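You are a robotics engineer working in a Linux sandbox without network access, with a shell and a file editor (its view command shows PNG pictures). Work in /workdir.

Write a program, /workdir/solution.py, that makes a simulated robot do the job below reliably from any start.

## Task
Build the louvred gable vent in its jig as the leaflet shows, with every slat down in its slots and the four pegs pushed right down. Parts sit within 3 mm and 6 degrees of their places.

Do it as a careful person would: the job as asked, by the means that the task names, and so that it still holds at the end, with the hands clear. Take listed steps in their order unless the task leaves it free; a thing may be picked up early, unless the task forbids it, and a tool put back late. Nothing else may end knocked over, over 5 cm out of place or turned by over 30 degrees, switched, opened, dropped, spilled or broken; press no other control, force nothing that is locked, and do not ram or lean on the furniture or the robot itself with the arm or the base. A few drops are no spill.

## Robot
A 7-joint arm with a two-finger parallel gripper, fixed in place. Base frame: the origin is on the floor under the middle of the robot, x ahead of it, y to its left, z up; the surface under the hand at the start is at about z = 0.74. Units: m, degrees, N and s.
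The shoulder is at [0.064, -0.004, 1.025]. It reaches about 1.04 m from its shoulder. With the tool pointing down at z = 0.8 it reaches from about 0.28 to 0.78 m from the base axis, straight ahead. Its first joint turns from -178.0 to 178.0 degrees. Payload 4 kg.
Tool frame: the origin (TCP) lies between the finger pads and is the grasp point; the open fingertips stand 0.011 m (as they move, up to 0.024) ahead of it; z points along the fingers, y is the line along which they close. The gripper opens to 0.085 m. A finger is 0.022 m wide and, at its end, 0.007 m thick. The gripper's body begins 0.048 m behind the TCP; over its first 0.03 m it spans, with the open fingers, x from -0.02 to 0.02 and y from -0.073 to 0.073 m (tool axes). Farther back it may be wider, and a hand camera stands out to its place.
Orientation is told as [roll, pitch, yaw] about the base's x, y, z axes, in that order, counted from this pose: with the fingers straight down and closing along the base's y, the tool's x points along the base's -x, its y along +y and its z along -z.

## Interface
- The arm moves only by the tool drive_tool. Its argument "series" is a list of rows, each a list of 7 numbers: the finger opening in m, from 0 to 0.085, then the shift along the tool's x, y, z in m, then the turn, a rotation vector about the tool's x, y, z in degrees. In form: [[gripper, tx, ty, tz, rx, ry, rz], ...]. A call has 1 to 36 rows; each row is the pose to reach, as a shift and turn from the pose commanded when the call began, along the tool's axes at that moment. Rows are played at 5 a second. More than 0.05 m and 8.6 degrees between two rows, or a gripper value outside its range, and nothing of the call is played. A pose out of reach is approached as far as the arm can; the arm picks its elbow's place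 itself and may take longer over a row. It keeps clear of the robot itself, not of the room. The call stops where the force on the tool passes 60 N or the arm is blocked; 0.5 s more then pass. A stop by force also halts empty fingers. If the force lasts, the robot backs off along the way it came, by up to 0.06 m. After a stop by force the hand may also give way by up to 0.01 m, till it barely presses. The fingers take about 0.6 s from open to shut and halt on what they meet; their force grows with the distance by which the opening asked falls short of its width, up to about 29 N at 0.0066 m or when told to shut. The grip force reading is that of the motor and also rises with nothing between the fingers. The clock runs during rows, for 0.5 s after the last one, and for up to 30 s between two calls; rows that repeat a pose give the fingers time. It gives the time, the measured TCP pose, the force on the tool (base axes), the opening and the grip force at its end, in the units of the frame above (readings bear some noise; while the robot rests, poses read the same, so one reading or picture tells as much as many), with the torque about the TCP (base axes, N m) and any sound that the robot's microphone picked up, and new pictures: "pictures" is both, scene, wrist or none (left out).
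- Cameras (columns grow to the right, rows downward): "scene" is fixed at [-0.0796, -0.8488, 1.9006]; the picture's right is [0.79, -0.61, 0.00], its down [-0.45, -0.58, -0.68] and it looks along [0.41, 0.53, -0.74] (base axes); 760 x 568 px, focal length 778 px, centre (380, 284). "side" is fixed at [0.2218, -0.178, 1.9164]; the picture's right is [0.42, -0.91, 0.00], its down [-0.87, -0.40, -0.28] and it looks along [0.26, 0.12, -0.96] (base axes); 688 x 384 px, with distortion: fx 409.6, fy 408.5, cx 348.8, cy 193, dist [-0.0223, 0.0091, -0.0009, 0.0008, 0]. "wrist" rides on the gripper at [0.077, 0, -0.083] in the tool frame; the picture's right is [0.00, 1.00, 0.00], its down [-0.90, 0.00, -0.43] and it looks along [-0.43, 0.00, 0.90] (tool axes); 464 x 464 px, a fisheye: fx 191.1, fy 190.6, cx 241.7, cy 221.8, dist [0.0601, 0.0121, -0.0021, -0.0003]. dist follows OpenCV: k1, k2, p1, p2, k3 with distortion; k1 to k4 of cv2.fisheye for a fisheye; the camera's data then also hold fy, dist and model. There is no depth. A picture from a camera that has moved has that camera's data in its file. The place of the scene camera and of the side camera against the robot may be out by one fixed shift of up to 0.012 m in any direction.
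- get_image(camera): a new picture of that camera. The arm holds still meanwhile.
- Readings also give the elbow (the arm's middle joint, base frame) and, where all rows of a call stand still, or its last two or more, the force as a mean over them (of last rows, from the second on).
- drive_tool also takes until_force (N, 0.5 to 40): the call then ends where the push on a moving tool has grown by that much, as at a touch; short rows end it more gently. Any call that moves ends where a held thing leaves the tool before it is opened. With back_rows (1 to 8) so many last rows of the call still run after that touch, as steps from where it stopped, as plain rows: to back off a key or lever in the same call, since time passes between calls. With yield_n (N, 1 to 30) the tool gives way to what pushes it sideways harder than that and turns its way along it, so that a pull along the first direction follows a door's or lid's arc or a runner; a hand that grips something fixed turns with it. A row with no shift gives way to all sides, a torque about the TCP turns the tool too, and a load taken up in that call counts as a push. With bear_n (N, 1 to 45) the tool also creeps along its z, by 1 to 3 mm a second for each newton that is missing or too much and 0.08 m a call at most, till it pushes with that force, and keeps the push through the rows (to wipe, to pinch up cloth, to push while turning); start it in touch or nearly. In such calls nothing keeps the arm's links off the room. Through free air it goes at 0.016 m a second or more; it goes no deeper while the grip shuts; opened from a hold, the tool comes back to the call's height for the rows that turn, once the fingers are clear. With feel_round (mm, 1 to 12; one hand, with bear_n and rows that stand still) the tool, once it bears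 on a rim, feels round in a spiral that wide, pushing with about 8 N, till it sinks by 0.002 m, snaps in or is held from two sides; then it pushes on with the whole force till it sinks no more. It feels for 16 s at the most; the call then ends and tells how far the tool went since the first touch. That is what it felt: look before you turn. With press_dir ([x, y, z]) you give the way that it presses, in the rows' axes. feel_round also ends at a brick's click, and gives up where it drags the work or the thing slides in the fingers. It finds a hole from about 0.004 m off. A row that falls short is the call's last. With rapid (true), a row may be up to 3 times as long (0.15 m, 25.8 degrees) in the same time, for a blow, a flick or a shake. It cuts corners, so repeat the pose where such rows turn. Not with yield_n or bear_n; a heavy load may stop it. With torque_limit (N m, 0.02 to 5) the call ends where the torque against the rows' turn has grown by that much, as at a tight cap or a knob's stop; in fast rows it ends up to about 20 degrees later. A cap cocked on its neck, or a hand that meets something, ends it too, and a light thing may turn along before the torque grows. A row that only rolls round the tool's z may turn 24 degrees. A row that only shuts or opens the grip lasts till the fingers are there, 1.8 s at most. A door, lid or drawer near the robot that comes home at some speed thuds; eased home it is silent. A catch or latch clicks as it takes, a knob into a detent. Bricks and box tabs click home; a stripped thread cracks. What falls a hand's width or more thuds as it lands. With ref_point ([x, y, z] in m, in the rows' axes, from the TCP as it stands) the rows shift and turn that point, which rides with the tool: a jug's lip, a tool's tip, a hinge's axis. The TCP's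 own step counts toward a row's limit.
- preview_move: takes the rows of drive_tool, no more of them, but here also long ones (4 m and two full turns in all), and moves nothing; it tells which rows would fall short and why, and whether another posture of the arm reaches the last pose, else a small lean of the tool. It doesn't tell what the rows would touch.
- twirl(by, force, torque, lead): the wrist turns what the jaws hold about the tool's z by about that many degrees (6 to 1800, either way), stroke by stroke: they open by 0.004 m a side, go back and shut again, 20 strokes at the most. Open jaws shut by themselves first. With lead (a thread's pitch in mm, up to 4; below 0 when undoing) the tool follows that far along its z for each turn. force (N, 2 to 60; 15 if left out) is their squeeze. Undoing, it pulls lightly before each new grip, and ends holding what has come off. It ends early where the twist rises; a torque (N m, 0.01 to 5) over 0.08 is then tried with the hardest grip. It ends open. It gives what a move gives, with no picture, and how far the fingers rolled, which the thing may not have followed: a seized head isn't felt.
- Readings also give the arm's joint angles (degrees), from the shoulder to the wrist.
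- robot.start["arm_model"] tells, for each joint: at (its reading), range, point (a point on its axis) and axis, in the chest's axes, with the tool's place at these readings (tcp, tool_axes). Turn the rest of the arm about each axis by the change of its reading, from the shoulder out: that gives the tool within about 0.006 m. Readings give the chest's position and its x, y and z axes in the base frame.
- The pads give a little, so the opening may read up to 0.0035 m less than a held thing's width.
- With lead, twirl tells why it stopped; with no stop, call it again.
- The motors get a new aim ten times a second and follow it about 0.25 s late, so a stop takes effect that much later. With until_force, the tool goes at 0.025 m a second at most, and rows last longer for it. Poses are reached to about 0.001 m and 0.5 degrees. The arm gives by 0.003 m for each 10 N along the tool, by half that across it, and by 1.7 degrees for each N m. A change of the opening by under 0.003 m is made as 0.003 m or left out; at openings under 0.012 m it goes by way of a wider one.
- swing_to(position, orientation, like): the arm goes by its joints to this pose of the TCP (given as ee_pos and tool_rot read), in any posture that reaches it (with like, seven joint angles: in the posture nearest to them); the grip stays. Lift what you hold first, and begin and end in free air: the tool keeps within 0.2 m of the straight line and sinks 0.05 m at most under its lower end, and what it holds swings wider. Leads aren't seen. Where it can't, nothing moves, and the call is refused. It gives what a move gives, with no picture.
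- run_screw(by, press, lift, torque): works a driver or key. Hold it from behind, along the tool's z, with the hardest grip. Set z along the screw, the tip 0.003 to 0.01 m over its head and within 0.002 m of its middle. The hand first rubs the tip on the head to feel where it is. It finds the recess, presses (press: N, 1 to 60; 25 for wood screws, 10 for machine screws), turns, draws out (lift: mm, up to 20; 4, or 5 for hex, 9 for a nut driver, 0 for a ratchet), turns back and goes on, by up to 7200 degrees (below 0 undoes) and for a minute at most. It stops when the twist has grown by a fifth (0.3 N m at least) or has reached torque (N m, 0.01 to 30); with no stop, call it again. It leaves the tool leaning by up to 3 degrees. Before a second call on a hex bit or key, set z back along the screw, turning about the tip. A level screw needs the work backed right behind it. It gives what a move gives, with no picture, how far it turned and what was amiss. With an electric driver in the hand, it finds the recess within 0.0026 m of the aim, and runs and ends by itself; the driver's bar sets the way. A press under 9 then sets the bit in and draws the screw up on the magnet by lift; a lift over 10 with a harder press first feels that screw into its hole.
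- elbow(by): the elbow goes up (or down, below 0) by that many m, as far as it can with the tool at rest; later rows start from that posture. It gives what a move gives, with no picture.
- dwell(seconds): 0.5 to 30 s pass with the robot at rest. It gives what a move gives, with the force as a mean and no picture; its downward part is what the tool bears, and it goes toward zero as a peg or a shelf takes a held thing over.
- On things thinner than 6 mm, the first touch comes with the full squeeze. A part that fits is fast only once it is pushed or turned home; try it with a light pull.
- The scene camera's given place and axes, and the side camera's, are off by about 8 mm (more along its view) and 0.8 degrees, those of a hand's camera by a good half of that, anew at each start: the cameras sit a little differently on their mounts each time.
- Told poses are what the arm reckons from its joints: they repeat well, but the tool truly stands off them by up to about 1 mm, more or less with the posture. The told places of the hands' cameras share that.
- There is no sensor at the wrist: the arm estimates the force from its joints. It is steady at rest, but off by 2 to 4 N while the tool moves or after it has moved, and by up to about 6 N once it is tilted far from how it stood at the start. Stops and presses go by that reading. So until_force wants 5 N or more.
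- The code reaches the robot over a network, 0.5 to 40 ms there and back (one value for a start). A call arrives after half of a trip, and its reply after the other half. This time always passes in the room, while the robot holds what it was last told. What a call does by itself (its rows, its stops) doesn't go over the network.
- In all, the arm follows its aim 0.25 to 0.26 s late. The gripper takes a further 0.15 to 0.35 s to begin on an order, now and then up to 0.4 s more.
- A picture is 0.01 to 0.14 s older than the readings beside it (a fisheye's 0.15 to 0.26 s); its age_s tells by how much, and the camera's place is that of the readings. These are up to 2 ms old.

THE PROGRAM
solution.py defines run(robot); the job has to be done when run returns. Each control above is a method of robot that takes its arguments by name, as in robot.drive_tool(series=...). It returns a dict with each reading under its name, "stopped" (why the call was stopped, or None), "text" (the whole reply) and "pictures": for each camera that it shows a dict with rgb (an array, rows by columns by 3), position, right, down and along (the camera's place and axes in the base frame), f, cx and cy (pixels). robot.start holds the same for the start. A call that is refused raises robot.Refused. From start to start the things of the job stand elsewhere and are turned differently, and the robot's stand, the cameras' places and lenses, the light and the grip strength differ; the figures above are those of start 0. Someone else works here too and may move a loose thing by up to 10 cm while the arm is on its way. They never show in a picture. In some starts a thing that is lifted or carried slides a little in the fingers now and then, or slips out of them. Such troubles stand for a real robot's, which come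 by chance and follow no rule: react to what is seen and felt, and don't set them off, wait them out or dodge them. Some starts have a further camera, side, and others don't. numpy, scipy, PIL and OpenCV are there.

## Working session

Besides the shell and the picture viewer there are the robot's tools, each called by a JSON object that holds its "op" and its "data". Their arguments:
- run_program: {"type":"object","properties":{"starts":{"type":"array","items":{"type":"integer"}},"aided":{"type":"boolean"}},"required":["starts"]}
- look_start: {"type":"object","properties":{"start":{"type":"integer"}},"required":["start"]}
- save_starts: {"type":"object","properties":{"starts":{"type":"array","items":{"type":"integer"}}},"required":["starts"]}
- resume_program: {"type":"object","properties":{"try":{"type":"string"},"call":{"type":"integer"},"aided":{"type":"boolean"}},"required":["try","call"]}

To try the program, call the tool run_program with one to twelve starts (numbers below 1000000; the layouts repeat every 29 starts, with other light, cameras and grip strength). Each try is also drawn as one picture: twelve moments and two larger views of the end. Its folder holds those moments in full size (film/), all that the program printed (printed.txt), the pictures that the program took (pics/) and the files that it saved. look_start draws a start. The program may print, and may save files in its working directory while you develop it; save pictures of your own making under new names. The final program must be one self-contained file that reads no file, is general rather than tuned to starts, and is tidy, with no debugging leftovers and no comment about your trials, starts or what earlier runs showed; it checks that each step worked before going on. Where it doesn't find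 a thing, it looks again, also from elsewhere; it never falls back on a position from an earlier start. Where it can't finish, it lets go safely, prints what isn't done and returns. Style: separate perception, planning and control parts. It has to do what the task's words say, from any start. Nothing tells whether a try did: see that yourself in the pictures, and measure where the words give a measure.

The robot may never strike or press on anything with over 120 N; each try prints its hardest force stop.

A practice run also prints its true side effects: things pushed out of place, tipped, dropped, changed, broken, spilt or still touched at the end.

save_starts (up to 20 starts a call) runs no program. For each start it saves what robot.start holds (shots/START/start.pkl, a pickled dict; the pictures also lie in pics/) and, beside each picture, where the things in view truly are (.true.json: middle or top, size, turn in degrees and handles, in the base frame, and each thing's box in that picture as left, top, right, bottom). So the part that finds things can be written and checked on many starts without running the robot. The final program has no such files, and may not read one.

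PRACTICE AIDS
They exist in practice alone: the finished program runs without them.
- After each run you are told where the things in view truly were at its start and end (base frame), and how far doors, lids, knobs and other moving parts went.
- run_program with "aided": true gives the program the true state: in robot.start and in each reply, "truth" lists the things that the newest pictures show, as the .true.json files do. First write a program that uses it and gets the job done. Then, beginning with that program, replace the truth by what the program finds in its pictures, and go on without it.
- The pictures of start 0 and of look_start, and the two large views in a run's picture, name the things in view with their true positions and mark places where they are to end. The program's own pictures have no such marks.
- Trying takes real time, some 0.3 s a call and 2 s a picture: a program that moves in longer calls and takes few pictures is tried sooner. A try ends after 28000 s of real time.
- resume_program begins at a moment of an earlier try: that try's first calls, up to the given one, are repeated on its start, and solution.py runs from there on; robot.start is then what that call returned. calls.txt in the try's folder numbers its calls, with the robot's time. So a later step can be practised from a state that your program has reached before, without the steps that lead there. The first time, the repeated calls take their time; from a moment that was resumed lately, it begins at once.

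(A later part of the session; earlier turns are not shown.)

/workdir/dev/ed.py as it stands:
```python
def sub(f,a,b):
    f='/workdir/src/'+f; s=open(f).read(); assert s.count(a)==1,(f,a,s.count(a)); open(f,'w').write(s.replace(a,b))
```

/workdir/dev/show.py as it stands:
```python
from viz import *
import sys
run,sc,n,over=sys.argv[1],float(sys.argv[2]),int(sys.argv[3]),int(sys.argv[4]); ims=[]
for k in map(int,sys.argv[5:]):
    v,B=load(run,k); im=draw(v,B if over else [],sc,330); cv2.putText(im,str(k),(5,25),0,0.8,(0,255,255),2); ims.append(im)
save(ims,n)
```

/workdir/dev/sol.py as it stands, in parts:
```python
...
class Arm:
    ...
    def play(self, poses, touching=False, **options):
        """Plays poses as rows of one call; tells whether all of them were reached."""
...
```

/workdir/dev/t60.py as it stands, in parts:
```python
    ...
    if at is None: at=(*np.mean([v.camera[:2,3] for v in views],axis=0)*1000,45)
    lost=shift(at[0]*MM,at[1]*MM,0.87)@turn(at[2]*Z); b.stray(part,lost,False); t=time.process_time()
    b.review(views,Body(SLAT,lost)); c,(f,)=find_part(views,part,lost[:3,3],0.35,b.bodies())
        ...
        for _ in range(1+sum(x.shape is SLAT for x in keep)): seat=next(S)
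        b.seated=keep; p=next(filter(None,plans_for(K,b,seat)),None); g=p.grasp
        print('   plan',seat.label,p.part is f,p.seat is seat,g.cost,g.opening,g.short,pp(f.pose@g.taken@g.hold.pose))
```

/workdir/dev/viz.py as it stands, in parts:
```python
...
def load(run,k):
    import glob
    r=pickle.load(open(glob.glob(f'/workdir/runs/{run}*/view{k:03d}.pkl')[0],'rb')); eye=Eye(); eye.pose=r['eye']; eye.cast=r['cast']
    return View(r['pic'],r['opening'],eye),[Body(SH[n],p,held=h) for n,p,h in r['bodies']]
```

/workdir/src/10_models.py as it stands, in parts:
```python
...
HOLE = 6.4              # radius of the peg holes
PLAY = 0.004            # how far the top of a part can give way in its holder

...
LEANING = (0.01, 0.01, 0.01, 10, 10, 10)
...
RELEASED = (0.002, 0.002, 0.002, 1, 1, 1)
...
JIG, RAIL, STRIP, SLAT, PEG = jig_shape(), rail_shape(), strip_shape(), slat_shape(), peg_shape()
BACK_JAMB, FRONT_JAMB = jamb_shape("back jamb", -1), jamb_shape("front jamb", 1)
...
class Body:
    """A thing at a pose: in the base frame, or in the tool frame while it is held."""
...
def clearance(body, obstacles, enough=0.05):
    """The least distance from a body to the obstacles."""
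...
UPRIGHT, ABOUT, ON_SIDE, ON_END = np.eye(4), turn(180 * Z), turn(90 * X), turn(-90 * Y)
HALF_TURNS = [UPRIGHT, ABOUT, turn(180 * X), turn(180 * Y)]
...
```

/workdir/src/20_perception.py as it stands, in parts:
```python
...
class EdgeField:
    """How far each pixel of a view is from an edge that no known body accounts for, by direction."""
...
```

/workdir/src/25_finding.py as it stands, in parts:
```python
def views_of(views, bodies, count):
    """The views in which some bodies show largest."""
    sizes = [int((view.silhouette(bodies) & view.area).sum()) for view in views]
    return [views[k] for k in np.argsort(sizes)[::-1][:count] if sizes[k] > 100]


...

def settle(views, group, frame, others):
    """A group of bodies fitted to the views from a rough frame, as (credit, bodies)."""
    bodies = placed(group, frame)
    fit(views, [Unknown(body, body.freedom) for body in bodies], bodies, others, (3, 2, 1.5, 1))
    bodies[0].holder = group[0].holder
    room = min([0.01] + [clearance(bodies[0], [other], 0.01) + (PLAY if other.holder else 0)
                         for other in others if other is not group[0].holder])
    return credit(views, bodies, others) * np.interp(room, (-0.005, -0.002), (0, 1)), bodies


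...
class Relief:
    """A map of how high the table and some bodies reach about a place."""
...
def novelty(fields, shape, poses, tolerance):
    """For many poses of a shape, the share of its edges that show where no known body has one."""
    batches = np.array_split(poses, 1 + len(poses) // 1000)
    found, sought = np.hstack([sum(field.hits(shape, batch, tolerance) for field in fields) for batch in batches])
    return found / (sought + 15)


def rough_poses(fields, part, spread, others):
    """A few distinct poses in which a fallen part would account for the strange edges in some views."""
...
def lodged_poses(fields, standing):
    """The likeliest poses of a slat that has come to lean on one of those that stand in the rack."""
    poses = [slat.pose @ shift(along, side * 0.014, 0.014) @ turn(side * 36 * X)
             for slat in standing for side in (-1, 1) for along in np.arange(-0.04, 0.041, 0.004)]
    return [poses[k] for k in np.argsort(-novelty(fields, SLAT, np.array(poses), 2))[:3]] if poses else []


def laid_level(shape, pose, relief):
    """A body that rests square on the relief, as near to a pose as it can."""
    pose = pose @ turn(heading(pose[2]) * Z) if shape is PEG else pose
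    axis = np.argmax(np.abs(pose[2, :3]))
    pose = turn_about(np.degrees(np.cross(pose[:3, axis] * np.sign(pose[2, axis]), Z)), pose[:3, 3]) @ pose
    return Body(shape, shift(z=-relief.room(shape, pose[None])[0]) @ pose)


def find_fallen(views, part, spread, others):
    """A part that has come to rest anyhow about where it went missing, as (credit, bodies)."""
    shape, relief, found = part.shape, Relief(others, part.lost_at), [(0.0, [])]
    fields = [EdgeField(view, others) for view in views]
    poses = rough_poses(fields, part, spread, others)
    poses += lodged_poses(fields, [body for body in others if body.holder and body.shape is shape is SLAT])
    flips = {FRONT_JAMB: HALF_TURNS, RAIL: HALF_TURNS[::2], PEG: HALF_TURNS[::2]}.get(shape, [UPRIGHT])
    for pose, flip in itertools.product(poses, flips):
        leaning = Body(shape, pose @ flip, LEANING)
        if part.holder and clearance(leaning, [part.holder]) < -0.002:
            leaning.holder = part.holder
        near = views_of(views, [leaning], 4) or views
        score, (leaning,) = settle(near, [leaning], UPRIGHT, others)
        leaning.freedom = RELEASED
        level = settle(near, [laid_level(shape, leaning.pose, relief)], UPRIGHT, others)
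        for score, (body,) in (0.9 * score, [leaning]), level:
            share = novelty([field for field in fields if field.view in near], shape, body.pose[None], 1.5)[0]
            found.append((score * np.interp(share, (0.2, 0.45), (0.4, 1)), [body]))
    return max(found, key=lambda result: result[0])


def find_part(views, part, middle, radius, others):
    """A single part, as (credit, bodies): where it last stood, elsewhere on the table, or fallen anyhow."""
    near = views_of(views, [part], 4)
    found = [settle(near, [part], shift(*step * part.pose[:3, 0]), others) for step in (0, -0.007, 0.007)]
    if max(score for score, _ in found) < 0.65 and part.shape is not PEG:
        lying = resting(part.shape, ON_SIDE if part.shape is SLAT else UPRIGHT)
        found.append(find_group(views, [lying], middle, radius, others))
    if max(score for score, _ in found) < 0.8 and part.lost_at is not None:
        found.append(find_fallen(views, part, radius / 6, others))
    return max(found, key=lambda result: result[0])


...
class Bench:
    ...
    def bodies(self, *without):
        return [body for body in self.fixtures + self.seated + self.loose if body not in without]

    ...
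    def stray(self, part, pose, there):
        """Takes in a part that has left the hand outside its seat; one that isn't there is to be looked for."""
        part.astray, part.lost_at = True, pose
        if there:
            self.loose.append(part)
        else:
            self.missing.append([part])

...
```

```bash
cd /workdir/dev; python3 - <<'E'
from ed import sub
sub('25_finding.py','''def settle(views, group, frame, others):
    """A group of bodies fitted to the views from a rough frame, as (credit, bodies)."""''','''def settle(views, group, frame, others, play=0.0):
    """A group of bodies fitted to the views from a rough frame, as (credit, bodies); others may give by some play."""''')
sub('25_finding.py','''    room = min([0.01] + [clearance(bodies[0], [other], 0.01) + (PLAY if other.holder else 0)
                         for other in others if other is not group[0].holder])
''','''    room = play + clearance(bodies[0], [other for other in others if other is not group[0].holder], 0.01)
''')
sub('10_models.py','how far the top of a part can give way in its holder','how far the top of a slat can give way in the rack')
s=open('/workdir/src/25_finding.py').read()
a=s.index('def find_fallen('); b=s.index('def find_part(')
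s=s[:a]+'''def find_fallen(views, part, spread, others):
    """A part that has come to rest anyhow about where it went missing, as (credit, bodies)."""
    def judged(rough, play=0.0):
        near = views_of(views, [rough], 4) or views
        score, (body,) = settle(near, [rough], UPRIGHT, others, play)
        share = novelty([field for field in fields if field.view in near], shape, body.pose[None], 1.5)[0]
        return score * np.interp(share, (0.2, 0.45), (0.4, 1)), [body]

    shape, relief, fields = part.shape, Relief(others, part.lost_at), [EdgeField(view, others) for view in views]
    standing = [body for body in others if body.holder and body.shape is shape is SLAT]
    found = [judged(Body(SLAT, pose, RELEASED), PLAY) for pose in lodged_poses(fields, standing)]
    flips = {FRONT_JAMB: HALF_TURNS, RAIL: HALF_TURNS[::2], PEG: HALF_TURNS[::2]}.get(shape, [UPRIGHT])
    for pose, flip in itertools.product(rough_poses(fields, part, spread, others), flips):
        leaning = Body(shape, pose @ flip, LEANING)
        if part.holder and clearance(leaning, [part.holder]) < -0.002:
            leaning.holder = part.holder
        score, (leaning,) = judged(leaning)
        leaning.freedom = RELEASED
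        found += [(0.9 * score, [leaning]), judged(laid_level(shape, leaning.pose, relief))]
    return max(found, key=lambda result: result[0])


'''+s[b:]
open('/workdir/src/25_finding.py','w').write(s)
t=open('t60.py').read().replace("b.stray(part,lost,False);","b.stray(part,lost,False); b.vacated=[x for x in load(run,15)[1] if x.shape is FRONT_JAMB];").replace("None); g=p.grasp","None)\n        if not isinstance(p,Move): print('   ',p and 'push'); continue\n        g=p.grasp")
open('t60.py','w').write(t)
E
python3 build.py; OMP_NUM_THREADS=1 python3 t60.py; sed -n '/c56[0-9] v17/,$p' ../runs/019_start101/notes.txt | cut -c1-170;  grep -B3 "not where" ../runs/019_start10[04]/notes.txt | cut -c1-150 | head -14
```

```text
019_start102 0.83 [524.8 177.1 790.1 h-155.41 t35.47] err 0.2749041248302827 1 12.276056626
   plan slat 1 True True 1.8786269958217725 0.055 0 [524.8 177.1 828.6 h24.59 t180.00]
019_start100 0.74 [623.8 264.1 789.8 h152.24 t35.80] err 0.2966495293549314 1 11.530413650999998
   plan slat 2 True True 1.9286162421996746 0.055 0 [623.8 264.1 828.5 h152.24 t180.00]
019_start104 0.61 [362.0 568.9 789.9 h-134.15 t36.18] err 0.14979383199980306 1 13.959650142999998
   plan slat 2 True True 1.9668130784835787 0.055 0 [362.0 568.9 828.3 h45.85 t180.00]
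019_start105 0.69 [394.9 541.5 743.8 h65.42 t89.95] err 0.554923543788509 1 10.955148633
    push
019_start110 0.67 [369.8 477.3 767.9 h35.43 t120.09] err 0.40371472737463865 1 15.424040659
   plan slat 1 True False 5.878328376695003 0.076 0 [409.8 494.5 789.1 h-137.02 t149.25]
c561 v171   confirm peg 2 0.721 [0.0 -0.2 -0.2 | -0.06 -0.00 0.00]
c565 v172   held 0.0115 [0.3 -0.0 -0.3 | 0.00 0.04 0.00]
c565 v172 PARK [505.8 144.6 746.0 h136.31 t90.00] [505.8 144.6 746.0 | 101.70 -40.77 101.70]
c567 v173   aim 0.735 [-0.0 0.0 0.4 | -0.00 0.01 -0.00] bite 10.7
c569 v174   aim 0.731 [-0.0 0.0 0.1 | 0.02 0.01 -0.00] bite 10.7
c570 v174   down -0.141 [-1.3, -1.6, 1.1]
c572 v174   interim move 19.6
c572 v174 peg 4 peg [505.8 144.6 746.0 h136.31 t90.00] cost 3.07 hold [18.0 0.0 44.4 | 171.67 0.00 -54.13] 0.032 0.01
c576 v175   confirm peg 1 0.724 [-0.0 0.3 0.2 | 1.40 -0.00 0.00]
c579 v176   confirm peg 2 0.66 [-0.0 0.3 0.0 | -0.35 0.00 0.00]
c583 v177   held 0.012 [0.2 -0.0 -0.6 | 0.00 -0.05 0.00]
c586 v178   aim 0.762 [-0.2 -0.0 0.2 | -0.01 -0.02 0.00] bite 10.6
c588 v179   aim 0.669 [-0.2 0.0 0.2 | 0.01 -0.01 -0.00] bite 10.3
c592 v179   STUCK down 50.5 [-1.7, -1.5, 9.6]
c594 v180   aim 0.705 [-0.3 -0.1 0.2 | -0.01 -0.02 0.00] bite 10.1
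c598 v180   STUCK down 50.4 [-1.2, 0.1, 8.9]
c600 v181   aim 0.616 [-0.3 -0.0 0.2 | -0.01 -0.00 0.00] bite 9.79
c604 v181   STUCK down 50 [-2.0, -1.0, 9.7]
c606 v182   aim 0.608 [-0.2 -0.0 0.2 | 0.00 -0.00 0.00] bite 9.54
c611 v182   down 13.9 [-5.4, -4.9, 7.3]
c617 v182   pressed 0.0682
c617 v182 == after drop peg 4 26.1
c618 v182 end 1.39e+03 139 MB 268
../runs/019_start100/notes.txt-c71 v28 == after drop front jamb 20.3
../runs/019_start100/notes.txt-c71 v28 slat 1 slat [643.1 360.1 776.2 h151.99 t0.08] cost 0.3 hold [0.0 0.0 31.7 | 180.00 0.00 0.00] 0.022 0
../runs/019_start100/notes.txt-c75 v29   confirm slat rack 1 0.446 NO
../runs/019_start100/notes.txt:c75 v29 TROUBLE it is not where it was | None
--
../runs/019_start100/notes.txt-c106 v38   pressed -0.786
../runs/019_start100/notes.txt-c106 v38 slat 2 slat [626.8 327.9 776.1 h152.50 t0.05] cost 0.3 hold [0.0 0.0 31.7 | 180.00 0.00 0.00] 0.022 0
../runs/019_start100/notes.txt-c109 v39   confirm slat rack 1 0.461 NO
../runs/019_start100/notes.txt:c109 v39 TROUBLE it is not where it was | None
--
../runs/019_start100/notes.txt-c165 v64 slat 2 slat [609.4 295.1 775.7 h152.30 t0.05] cost 0.3 hold [0.0 0.0 31.7 | 180.00 0.00 0.00] 0.022 0
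../runs/019_start100/notes.txt-c168 v65   confirm slat rack 1 0.722 [-0.0 0.2 -0.0 | -0.00 -0.00 0.15]
../runs/019_start100/notes.txt-c171 v66   confirm slat 2 0.385 NO
../runs/019_start100/notes.txt:c171 v66 TROUBLE it is not where it was | None
```

```bash
cd /workdir/dev; sed -n '/c75 v29 TROUBLE/,/c128 v46/p' ../runs/019_start100/notes.txt | cut -c1-130; python3 show.py 019_start100 1.6 2 1 29 39
```

```text
c75 v29 TROUBLE it is not where it was | None
c83 v33   confirm slat rack 4 0.823 [-0.3 0.0 -0.1 | 0.00 -0.00 0.18]
c83 v33   confirm slat 4 0.828 [0.1 0.2 -0.2 | -0.10 0.00 -0.15]
c83 v33 slat 1 slat [643.2 359.8 775.9 h152.01 t0.18] cost 0.3 hold [0.0 0.0 31.7 | 180.00 0.00 0.00] 0.022 0
c85 v34   confirm slat rack 1 0.486 NO
c88 v35   confirm slat 2 0.819 [0.3 -0.1 -0.2 | 0.02 -0.01 -0.37]
c92 v36   held 0.008 [0.2 -0.0 -0.2 | -0.00 0.03 -0.00]
c95 v37   aim 0.555 [-0.1 -0.0 0.0 | 0.00 -0.02 0.01] bite 19.8
c97 v38   aim 0.558 [-0.2 -0.0 0.0 | 0.01 -0.03 -0.00] bite 19.9
c100 v38   down -1.44 [-1.0, 0.1, -0.7]
c106 v38   pressed -0.786
c106 v38 slat 2 slat [626.8 327.9 776.1 h152.50 t0.05] cost 0.3 hold [0.0 0.0 31.7 | 180.00 0.00 0.00] 0.022 0
c109 v39   confirm slat rack 1 0.461 NO
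c109 v39 TROUBLE it is not where it was | None
c117 v43   confirm slat rack 4 0.856 [0.1 -0.0 -0.1 | 0.00 -0.00 -0.08]
c117 v43   confirm slat 4 0.835 [0.5 0.2 -0.0 | -0.12 -0.02 -0.42]
c117 v43 slat 2 slat [626.2 328.0 775.9 h152.00 t0.16] cost 0.3 hold [0.0 0.0 31.7 | 180.00 0.00 0.00] 0.022 0
c119 v44   confirm slat rack 1 0.486 NO
c122 v45   confirm slat 2 0.852 [-0.6 -0.1 0.0 | 0.00 -0.02 -0.23]
c126 v46   held 0.008 [-0.6 0.0 0.6 | 0.00 0.12 -0.00]
c128 v46 DROPPED at row 6 [627.7 245.4 903.3 h127.90 t171.78]
```

View /workdir/v/a.png

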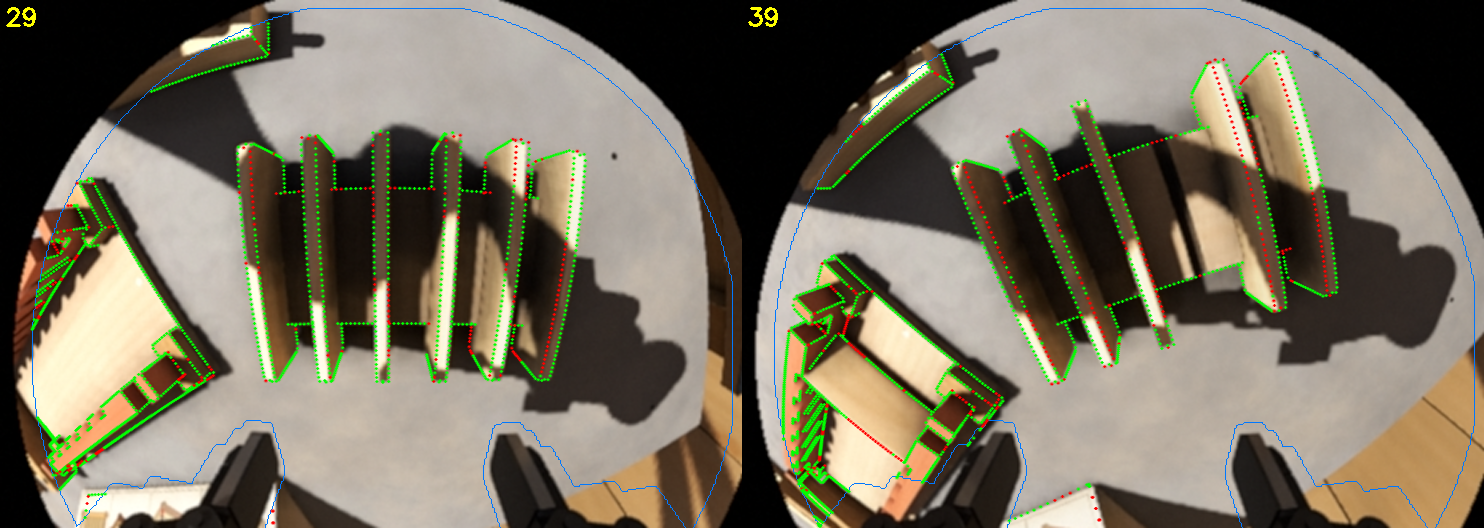

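```bash
cd /workdir; wc -l src/*.py solution.py; ls; ls dev | head -100
```

```text
   103 src/00_head.py
   334 src/10_models.py
   394 src/20_perception.py
   358 src/25_finding.py
   126 src/30_planning.py
   303 src/35_plans.py
    83 src/40_control.py
   299 src/50_job.py
  2000 solution.py
  4000 total
dev
lay.py
pics
runs
shots
solution.py
src
start0
v
__pycache__
build.py
cal19.pkl
cal3.pkl
cal7.pkl
cam0.py
ed.py
falls.py
found
geo.py
kin.py
mont.py
plan.py
rep.sh
show.py
sol.py
src_v1
src_v2
src_v3
src_v4
sv.py
t1.py
t10.py
t11.py
t12.py
t13.py
t14.py
t15.py
t16.py
t17.py
t2.py
t20.py
t21.py
t22.py
t23.py
t24.py
t25.py
t26.py
t27.py
t28.py
t29.py
t3.py
t30.py
t31.py
t32.py
t33.py
t34.py
t35.py
t36.py
t37.py
t38.py
t39.py
t4.py
t40.py
t41.py
t42.py
t43.py
t44.py
t45.py
t5.py
t50.py
t51.py
t52.py
t53.py
t54.py
t55.py
t56.py
t57.py
t58.py
t59.py
t6.py
t60.py
t61.py
t7.py
t8.py
t9.py
tr.py
viz.py
x_base.py
x_dev.py
x_drop.py
x_fall.py
x_falls.py
x_land.py
x_look.py
x_peg.py
x_survey.py
```

```bash
cd /workdir; cat src/00_head.py src/10_models.py
```

```text
"""Builds the louvred gable vent in its jig.

The file has five parts: geometry helpers, models of the kit, perception (edge fits in pictures of
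the wrist camera), planning (kinematics, clearances, grasps), and control (arm moves and the job).
Lengths are in metres and angles in degrees, except in the part drawings, which are in millimetres.
"""
import collections
import contextlib
import copy
import functools
import itertools

import cv2
import numpy as np
from scipy.spatial import cKDTree
from scipy.spatial.transform import Rotation

# ----------------------------------------------------------------------------------------------
# Geometry
# ----------------------------------------------------------------------------------------------

MM = 0.001
X, Y, Z = np.eye(3)
TOOL_DOWN = np.diag([-1.0, 1.0, -1.0, 1.0])


def shift(x=0.0, y=0.0, z=0.0):
    """The 4x4 pose of a pure shift."""
    pose = np.eye(4)
    pose[:3, 3] = x, y, z
    return pose


def turn(vector):
    """The 4x4 pose of a pure turn, given as a rotation vector in degrees."""
    pose = np.eye(4)
    angle = float(np.linalg.norm(vector))
    if angle > 1e-9:
        x, y, z = np.asarray(vector) / angle
        cross = np.array([[0, -z, y], [z, 0, -x], [-y, x, 0]])
        angle = np.radians(angle)
        pose[:3, :3] += np.sin(angle) * cross + (1 - np.cos(angle)) * cross @ cross
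    return pose


def turn_about(vector, pivot):
    return shift(*pivot) @ turn(vector) @ shift(*-np.asarray(pivot))


def inverse(pose):
    result = np.eye(4)
    result[:3, :3] = pose[:3, :3].T
    result[:3, 3] = -pose[:3, :3].T @ pose[:3, 3]
    return result


def apply(pose, points):
    return np.asarray(points) @ pose[:3, :3].T + pose[:3, 3]


def rotation_vector(pose):
    return Rotation.from_matrix(pose[:3, :3]).as_rotvec(degrees=True)


def angle_between(first, second):
    return float(np.linalg.norm(rotation_vector(inverse(first) @ second)))


def distance_between(first, second):
    return float(np.linalg.norm(first[:3, 3] - second[:3, 3]))


def blend(first, second, share):
    """The pose that lies the given share of the way from the first to the second."""
    step = inverse(first) @ second
    return first @ shift(*step[:3, 3] * share) @ turn(rotation_vector(step) * share)


def unit(vectors):
    return vectors / np.maximum(np.linalg.norm(vectors, axis=-1, keepdims=True), 1e-12)


def heading(vector):
    return float(np.degrees(np.arctan2(vector[1], vector[0])))


def pose_from_axes(position, x_axis, y_axis, z_axis):
    pose = shift(*position)
    pose[:3, :3] = Rotation.from_matrix(np.column_stack([x_axis, y_axis, z_axis])).as_matrix()
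    return pose


def tool_pose(reading):
    """The pose of the tool in a reading of the robot."""
    pose = shift(*reading["ee_pos"])
    pose[:3, :3] = Rotation.from_euler("xyz", reading["tool_rot"], degrees=True).as_matrix()
    return pose @ TOOL_DOWN


def tool_angles(pose):
    return Rotation.from_matrix((pose @ TOOL_DOWN)[:3, :3]).as_euler("xyz", degrees=True)


# ----------------------------------------------------------------------------------------------
# Models of the kit and of the hand
# ----------------------------------------------------------------------------------------------

TABLE_Z = 0.74
BOARD = 12.0            # thickness of the jig's board
JAMB_Y, RAIL_X = 77.0, 140.0    # places of jambs and rails, from the middle of the jig
SLOT_XS = -5.25 + 38.0 * (np.arange(6) - 2.5)     # where the slots cross a jamb's half height
SLOT_UP = unit(X + Z)   # the way out of a slot
HOLE = 6.4              # radius of the peg holes
PLAY = 0.004            # how far the top of a slat can give way in the rack

# Spreads of what is known before a fit: shifts (m) and turns (degrees) along the parent's axes.
LYING = (0.02, 0.02, 0.0001, 0.01, 0.01, 10)
LEANING = (0.01, 0.01, 0.01, 10, 10, 10)
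IN_RACK = (0.003, 0.003, 0.0002, 1, 1, 2)
IN_HOLE = (0.003, 0.003, 0.0002, 1, 1, 1)
SEATED = (0.0004, 0.0004, 0.00005, 0.01, 0.01, 0.15)
RELEASED = (0.002, 0.002, 0.002, 1, 1, 1)
MOUNTED = (0.01, 0.01, 0.01, 0.7, 0.7, 0.7)
PINCHED = (0.0003, 0.0001, 0.0001, 0.1, 0.1, 0.1)
SLIDDEN = (0.005, 0.0002, 0.005, 0.3, 5, 0.15)


def prism_edges(outline, axis, low, high):
    """Edges (start, end, normal, other normal) of an outline drawn out along an axis."""
    def point(corner, height):
        return np.roll([height, corner[0], corner[1]], axis).astype(float)

    corners = np.array(outline, float)
    following = np.roll(corners, -1, axis=0)
    if np.sum(corners[:, 0] * following[:, 1] - corners[:, 1] * following[:, 0]) < 0:
        return prism_edges(outline[::-1], axis, low, high)
    normals = [unit(point((dy, -dx), 0)) for dx, dy in following - corners]
    along, edges = np.eye(3)[axis], []
    for k, (start, end) in enumerate(zip(corners, following)):
        edges += [(point(start, low), point(end, low), normals[k], -along),
                  (point(start, high), point(end, high), normals[k], along),
                  (point(start, low), point(start, high), normals[k], normals[k - 1])]
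    return edges


def box_edges(low, high):
    outline = [(low[0], low[1]), (high[0], low[1]), (high[0], high[1]), (low[0], high[1])]
    return prism_edges(outline, 2, low[2], high[2])


def rim_edges(centre, radius, face, solid=False):
    """Short edges round a hole in a face, or round the end of a solid rod."""
    edges = []
    for angle in np.radians(np.arange(0, 360, 22.5)):
        out = np.cos(angle) * X + np.sin(angle) * Y
        middle, step = np.add(centre, radius * out), 0.1 * np.cross(Z, out)
        edges.append((middle - step, middle + step, face, out if solid else face))
    return edges


def both_ends(low, high):
    """A box and its mirror image in x."""
    return [(low, high), ((-high[0], low[1], low[2]), (-low[0], high[1], high[2]))]


def box_frame(low, high):
    """Points along the twelve edges of a box."""
    steps = [np.linspace(a, b, 2 + int((b - a) / 0.012)) for a, b in zip(low, high)]
    grid = np.array(list(itertools.product(*steps)))
    return grid[np.sum((grid == low) | (grid == high), axis=1) >= 2]


def box_pieces(low, high):
    """The corners of the short pieces into which a box is cut to draw it through a fisheye."""
    cuts = [np.linspace(a, b, 2 + int((b - a) / 0.06)) for a, b in zip(low, high)]
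    spans = itertools.product(*(zip(cut, cut[1:]) for cut in cuts))
    return [list(itertools.product(*span)) for span in spans]


class Shape:
    """A rigid thing as sampled edges, which pictures show, and boxes, which hide and collide."""

    def __init__(self, name, edges, boxes, spacing=3.0, lathe=(), colour="wood"):
        self.name, self.colour = name, colour
        self.lathe = np.array(lathe) * MM       # heights and radii, if it is round about z
        self.boxes = np.array(boxes, float) * MM
        self.low, self.high = self.boxes[:, 0].min(axis=0), self.boxes[:, 1].max(axis=0)
        self.size = self.high - self.low
        self.corners = np.array(list(itertools.product(*zip(self.low, self.high))))
        rows = []
        for number, (start, end, normal, other) in enumerate(edges):
            length = np.linalg.norm(end - start)
            count = max(1, int((length - 3) / spacing))
            for place in np.linspace(2.5, length - 2.5, count) if count > 1 else [length / 2]:
                tangent = (end - start) / length
                rows.append([*(start + place * tangent) * MM, *tangent, *normal, *other, number])
        self.samples = np.array(rows).reshape(-1, 13)
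        self.shell = np.vstack([box_frame(low, high) for low, high in self.boxes] + [self.boxes.mean(axis=1)])
        self.pieces = np.vstack([box_pieces(low, high) for low, high in self.boxes])

    def samples_from(self, eye):
        """Rows of point, tangent, two face normals and edge number, as seen from a point."""
        if not len(self.lathe):
            return self.samples
        front, rows = unit(eye * [1, 1, 0]), [self.samples]
        heights = np.arange(self.low[2] + 0.0015, self.high[2] - 0.003, 0.003)
        radii = np.interp(heights, *self.lathe.T)
        lean = min(0.9, radii.max() / max(np.linalg.norm(eye[:2]), 1e-6))
        for side in (-1, 1):
            out = side * np.sqrt(1 - lean ** 2) * np.cross(Z, front) + lean * front
            rows += [[*(radius * out + height * Z), *Z, *front, *front, 100 + side]
                     for height, radius in zip(heights, radii)]
        return np.vstack(rows)

    def marks(self):
        """A few dozen of the samples, spread evenly over the places and directions of the edges."""
        keys, chosen = np.hstack([self.samples[:, :3], 0.02 * np.abs(self.samples[:, 3:6])]), [0]
        while len(chosen) < 48:
            chosen.append(int(cKDTree(keys[chosen]).query(keys)[0].argmax()))
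        return self.samples[chosen]

    def marks_from(self, eyes, ups):
        """Points, tangents and weights of a few edges, for many eyes and upward directions at once."""
        if not len(self.lathe):
            points, faces = self.marks[:, :3], self.marks[:, 6:12].reshape(-1, 2, 3)
            facing = np.einsum("nki,kfi->nkf", unit(eyes[:, None] - points), faces).max(axis=2) > 0.1
            on_top = np.einsum("ni,kfi->nkf", ups, faces).max(axis=2) > 0.5
            return points, self.marks[:, 3:6], facing * np.where(on_top, 1, 0.4)
        front = unit(eyes * [1, 1, 0])[:, None]
        aside, heights = np.cross(Z, front), np.linspace(self.low[2], self.high[2], 7)[:, None]
        radii = np.interp(heights, *self.lathe.T)
        ends = heights[::6] * Z - np.sign(heights[::6] * eyes[:, None, 2:]) * radii[::6] * front
        points = np.hstack([heights * Z + radii * aside, heights * Z - radii * aside, ends])
        return points, np.hstack([np.tile(Z, (len(eyes), 14, 1)), aside, aside]), np.repeat([2, 4], [14, 2])


def jamb_shape(name, side):
    """A jamb, notches up, with its slots in the face that looks along side * y."""
    outline = [(-25, -164), (-25, 164), (25, 164), (25, 152.35), (0, 152.35), (0, 127.65),
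               (25, 127.65), (25, -127.65), (0, -127.65), (0, -152.35), (25, -152.35), (25, -164)]
    edges = [edge for edge in prism_edges(outline, 1, -12, 12)
             if not np.allclose((edge[0] + edge[1]) / 2, (0, 12 * side, 25))]
    face, across, last = side * Y, np.cross(Y, SLOT_UP), -127.65
    for x in SLOT_XS:
        lip, middle = x + 16.3, np.array([x, 12 * side, 0])
        edges += [(np.array([last, 12 * side, 25]), np.array([lip, 12 * side, 25]), Z, face),
                  (np.array([lip, 4 * side, 25]), np.array([lip, 12 * side, 25]), Z, across),
                  (np.array([lip, 4 * side, 25]), np.array([lip + 15, 4 * side, 25]), Z, face)]
        for wall in (-4.25 * across, 4.25 * across):
            edges.append((middle + wall - 25 * SLOT_UP, middle + wall + 20 * SLOT_UP, face, face))
        last = lip + 18
    for x in (-RAIL_X, RAIL_X):
        edges += rim_edges((x, 0, 0), HOLE - 0.2, Z) + rim_edges((x, 0, -25), HOLE - 0.2, -Z)
    boxes = [((-164, -12, -25), (164, 12, 0)), ((-127.65, -12, -25), (127.65, 12, 25))]
    return Shape(name, edges, boxes + both_ends((152.35, -12, -25), (164, 12, 25)), colour="red")


def rail_shape():
    outline = [(25, -100.6), (25, 100.6), (-25, 100.6), (-25, 89.5), (0.5, 89.5), (0.5, 64.3),
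               (-25, 64.3), (-25, -64.3), (0.5, -64.3), (0.5, -89.5), (-25, -89.5), (-25, -100.6)]
    edges = prism_edges(outline, 1, -11.92, 11.92)
    for x in (-JAMB_Y, JAMB_Y):
        edges += rim_edges((x, 0, 25), HOLE + 0.1, Z) + rim_edges((x, 0, 0.5), HOLE + 0.1, -Z)
    boxes = [((-100.6, -12, 0.5), (100.6, 12, 25)), ((-64.3, -12, -25), (64.3, 12, 25))]
    return Shape("rail", edges, boxes + both_ends((89.5, -12, -25), (100.6, 12, 25)))


def strip_shape():
    edges = box_edges((-157.8, -15.85, -7.5), (157.8, 15.85, 7.5))
    for x, side in itertools.product((-RAIL_X, RAIL_X), (-1, 1)):
        edges += rim_edges((x, 0, 7.5 * side), HOLE + 0.1, side * Z)
    return Shape("cover strip", edges, [((-158, -16, -7.5), (158, 16, 7.5))])


def slat_shape():
    outline = [(-27.6, -69), (-27.6, 69), (-24.6, 71.7), (24.6, 71.7), (27.6, 69), (27.6, -69),
               (24.6, -71.7), (-24.6, -71.7)]
    boxes = [((-69, -4, -28), (69, 4, 28)), ((-72, -4, -25), (72, 4, 25))]
    return Shape("slat", prism_edges(outline, 1, -3.7, 3.7), boxes)


def peg_shape():
    """A peg with its pointed end down."""
    edges = rim_edges((0, 0, 42.2), 5.3, Z, solid=True) + rim_edges((0, 0, -42.5), 3, -Z, solid=True)
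    boxes = [((-4.2, -4.2, -37), (4.2, 4.2, 42.5)), ((-6, -0.5, -31), (6, 0.5, 41)),
             ((-0.5, -6, -31), (0.5, 6, 41)), ((-2.1, -2.1, -42.5), (2.1, 2.1, -37))]
    return Shape("peg", edges, boxes, lathe=[(-42.5, 3), (-31, 6), (42.5, 6)])


def block_shape(name, size):
    half = np.array(size) / 2
    return Shape(name, box_edges(-half, half), [(-half, half)])


def leaflet_shape():
    """The sheet, with the room behind it that its stand takes up."""
    edges = box_edges((-210, -148.5, -0.5), (210, 148.5, 0.5))
    return Shape("leaflet", edges, [((-210, -148.5, -120), (210, 148.5, 0.5))], spacing=12.0)


def jig_shape():
    """The board with its four pockets; the origin is on the table under its middle."""
    board = ((-181.7, -105.8, 0), (181.7, 105.8, BOARD))
    edges, boxes = [edge for edge in box_edges(*board) if edge[0][2] + edge[1][2] > BOARD], [board]
    top = BOARD + 13.7
    for y in (-JAMB_Y, JAMB_Y):
        outline = [(153.2, y - 24.8), (179.8, y - 24.8), (179.8, y + 24.8), (153.2, y + 24.8),
                   (153.2, y + 12.65), (164.65, y + 12.65), (164.65, y - 12.65), (153.2, y - 12.65)]
        for end in (-1, 1):
            pocket = prism_edges([(end * a, b) for a, b in outline], 2, BOARD, top)
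            edges += [edge for edge in pocket if edge[0][2] + edge[1][2] > 2 * BOARD]
        boxes += (both_ends((153.2, y - 24.8, BOARD), (179.8, y - 12.65, top))
                  + both_ends((153.2, y + 12.65, BOARD), (179.8, y + 24.8, top))
                  + both_ends((164.65, y - 24.8, BOARD), (179.8, y + 24.8, top)))
    return Shape("jig", edges, boxes)


def fingertip(opening):
    """How far the fingertips stand ahead of the TCP."""
    return float(np.sqrt(0.0572 ** 2 - (opening / 2 - 0.005) ** 2) - 0.0335)


def hand_boxes(opening):
    """Boxes that hold the fingers, the gripper's body and the wrist, in the tool frame."""
    half, tip = opening / 2 / MM, fingertip(opening) / MM
    finger = [((-11.5, half, tip - 5), (11.5, half + 7.5, tip)),
              ((-11.5, half, tip - 14), (11.5, half + 10, tip - 5)),
              ((-11.5, half, tip - 39), (11.5, half + 14, tip - 14)),
              ((-16, half + 1, tip - 46), (16, half + 25, tip - 36)),
              ((-20, half * 0.75, -62), (20, half + 33, tip - 44))]
    mirrored = [((low[0], -high[1], low[2]), (high[0], -low[1], high[2])) for low, high in finger]
    body = [((-20, -66 - half / 6, -95), (20, 66 + half / 6, -54)),
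            ((-38, -43, -150), (38, 43, -64)), ((-48, -48, -340), (48, 48, -150))]
    return finger + mirrored + body


@functools.lru_cache(maxsize=None)
def hand_shape(opening):
    camera = [((55, -25, -125), (102, 25, -72)), ((35, -48, -210), (100, 48, -125))]
    return Shape("hand", [], hand_boxes(opening) + camera)


CAMERA_MOUNT = pose_from_axes((0.07633, -0.0003, -0.08384), Y, (-0.9025, 0, -0.4307),
                              (-0.4307, 0, 0.9025))

JIG, RAIL, STRIP, SLAT, PEG = jig_shape(), rail_shape(), strip_shape(), slat_shape(), peg_shape()
BACK_JAMB, FRONT_JAMB = jamb_shape("back jamb", -1), jamb_shape("front jamb", 1)
PARTS = FRONT_JAMB, SLAT, RAIL, STRIP, PEG
SMALL = SLAT, PEG       # parts that the camera can't place well while they are in the hand
PEG_BLOCK = block_shape("peg block", (148, 40, 32))
SLAT_RACK = block_shape("slat rack", (90, 214, 26))
LEAFLET = leaflet_shape()
LEAFLET_LEAN = shift(z=0.004) @ turn(58 * X) @ shift(y=0.1485)     # from the middle of its foot
BACK_SEAT = shift(0, JAMB_Y * MM, (BOARD + 25) * MM)


class Body:
    """A thing at a pose: in the base frame, or in the tool frame while it is held."""

    def __init__(self, shape, pose, freedom=LYING, held=False):
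        self.shape, self.pose, self.freedom, self.held = shape, pose, freedom, held
        self.holder = None      # the rack or block in which it stands
        self.astray = False     # whether it has been dropped, or left short of its seat
        self.lost_at = None     # its pose when it went missing
        self.tried = []         # the tool poses with which the hand has gone for it

    @property
    def centre(self):
        return self.pose[:3, 3]

    @property
    def footing(self):
        """The frame on the table under it."""
        return on_table(*self.centre[:2], heading(self.pose[:3, 0]))

    @property
    def lowest(self):
        return float(apply(self.pose, self.shape.shell)[:, 2].min())

    @property
    def highest(self):
        return float(apply(self.pose, self.shape.shell)[:, 2].max())


def resting(shape, attitude=np.eye(4), x=0.0, y=0.0, z=0.0, freedom=LYING):
    """A body on a level surface, at a place given in millimetres."""
    return Body(shape, shift(x * MM, y * MM, z * MM - Body(shape, attitude).lowest) @ attitude, freedom)


def placed(group, frame):
    return [Body(body.shape, frame @ body.pose, body.freedom) for body in group]


def on_table(x, y, angle):
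    return shift(x, y, TABLE_Z) @ turn(angle * Z)


def distances_to_boxes(points, boxes):
    outside = np.maximum(boxes[:, None, 0] - points, points - boxes[:, None, 1])
    return np.linalg.norm(np.maximum(outside, 0), axis=2) + np.minimum(outside.max(axis=2), 0)


def gap(first, second, enough):
    """The distance between two bodies, told no higher than what is enough."""
    least = enough
    for one, other in ((first, second), (second, first)):
        points = apply(inverse(other.pose) @ one.pose, one.shape.shell)
        near = ((points > other.shape.low - enough) & (points < other.shape.high + enough)).all(axis=1)
        if near.any():
            least = min(least, distances_to_boxes(points[near], other.shape.boxes).min())
    return float(least)


def clearance(body, obstacles, enough=0.05):
    """The least distance from a body to the obstacles."""
    corners = apply(body.pose, body.shape.corners)
    low, high = corners.min(axis=0) - enough, corners.max(axis=0) + enough
    least = enough
    for other in obstacles:
        corners = apply(other.pose, other.shape.corners)
        if (corners.min(axis=0) < high).all() and (corners.max(axis=0) > low).all():
            least = min(least, gap(body, other, enough))
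    return least


UPRIGHT, ABOUT, ON_SIDE, ON_END = np.eye(4), turn(180 * Z), turn(90 * X), turn(-90 * Y)
HALF_TURNS = [UPRIGHT, ABOUT, turn(180 * X), turn(180 * Y)]

# The kit as it is laid out: groups of bodies, each with the one that rests on the table first.
JIG_GROUP = [Body(JIG, np.eye(4)), Body(BACK_JAMB, BACK_SEAT)]
KIT = [[resting(FRONT_JAMB)],
       [resting(SLAT_RACK)] + [resting(SLAT, y=y, z=8, freedom=IN_RACK) for y in range(-90, 91, 36)],
       [resting(PEG_BLOCK)] + [resting(PEG, x=x, z=8, freedom=IN_HOLE) for x in range(-54, 55, 36)],
       [resting(STRIP)], [resting(RAIL)], [resting(STRIP)], [resting(RAIL)]]
```

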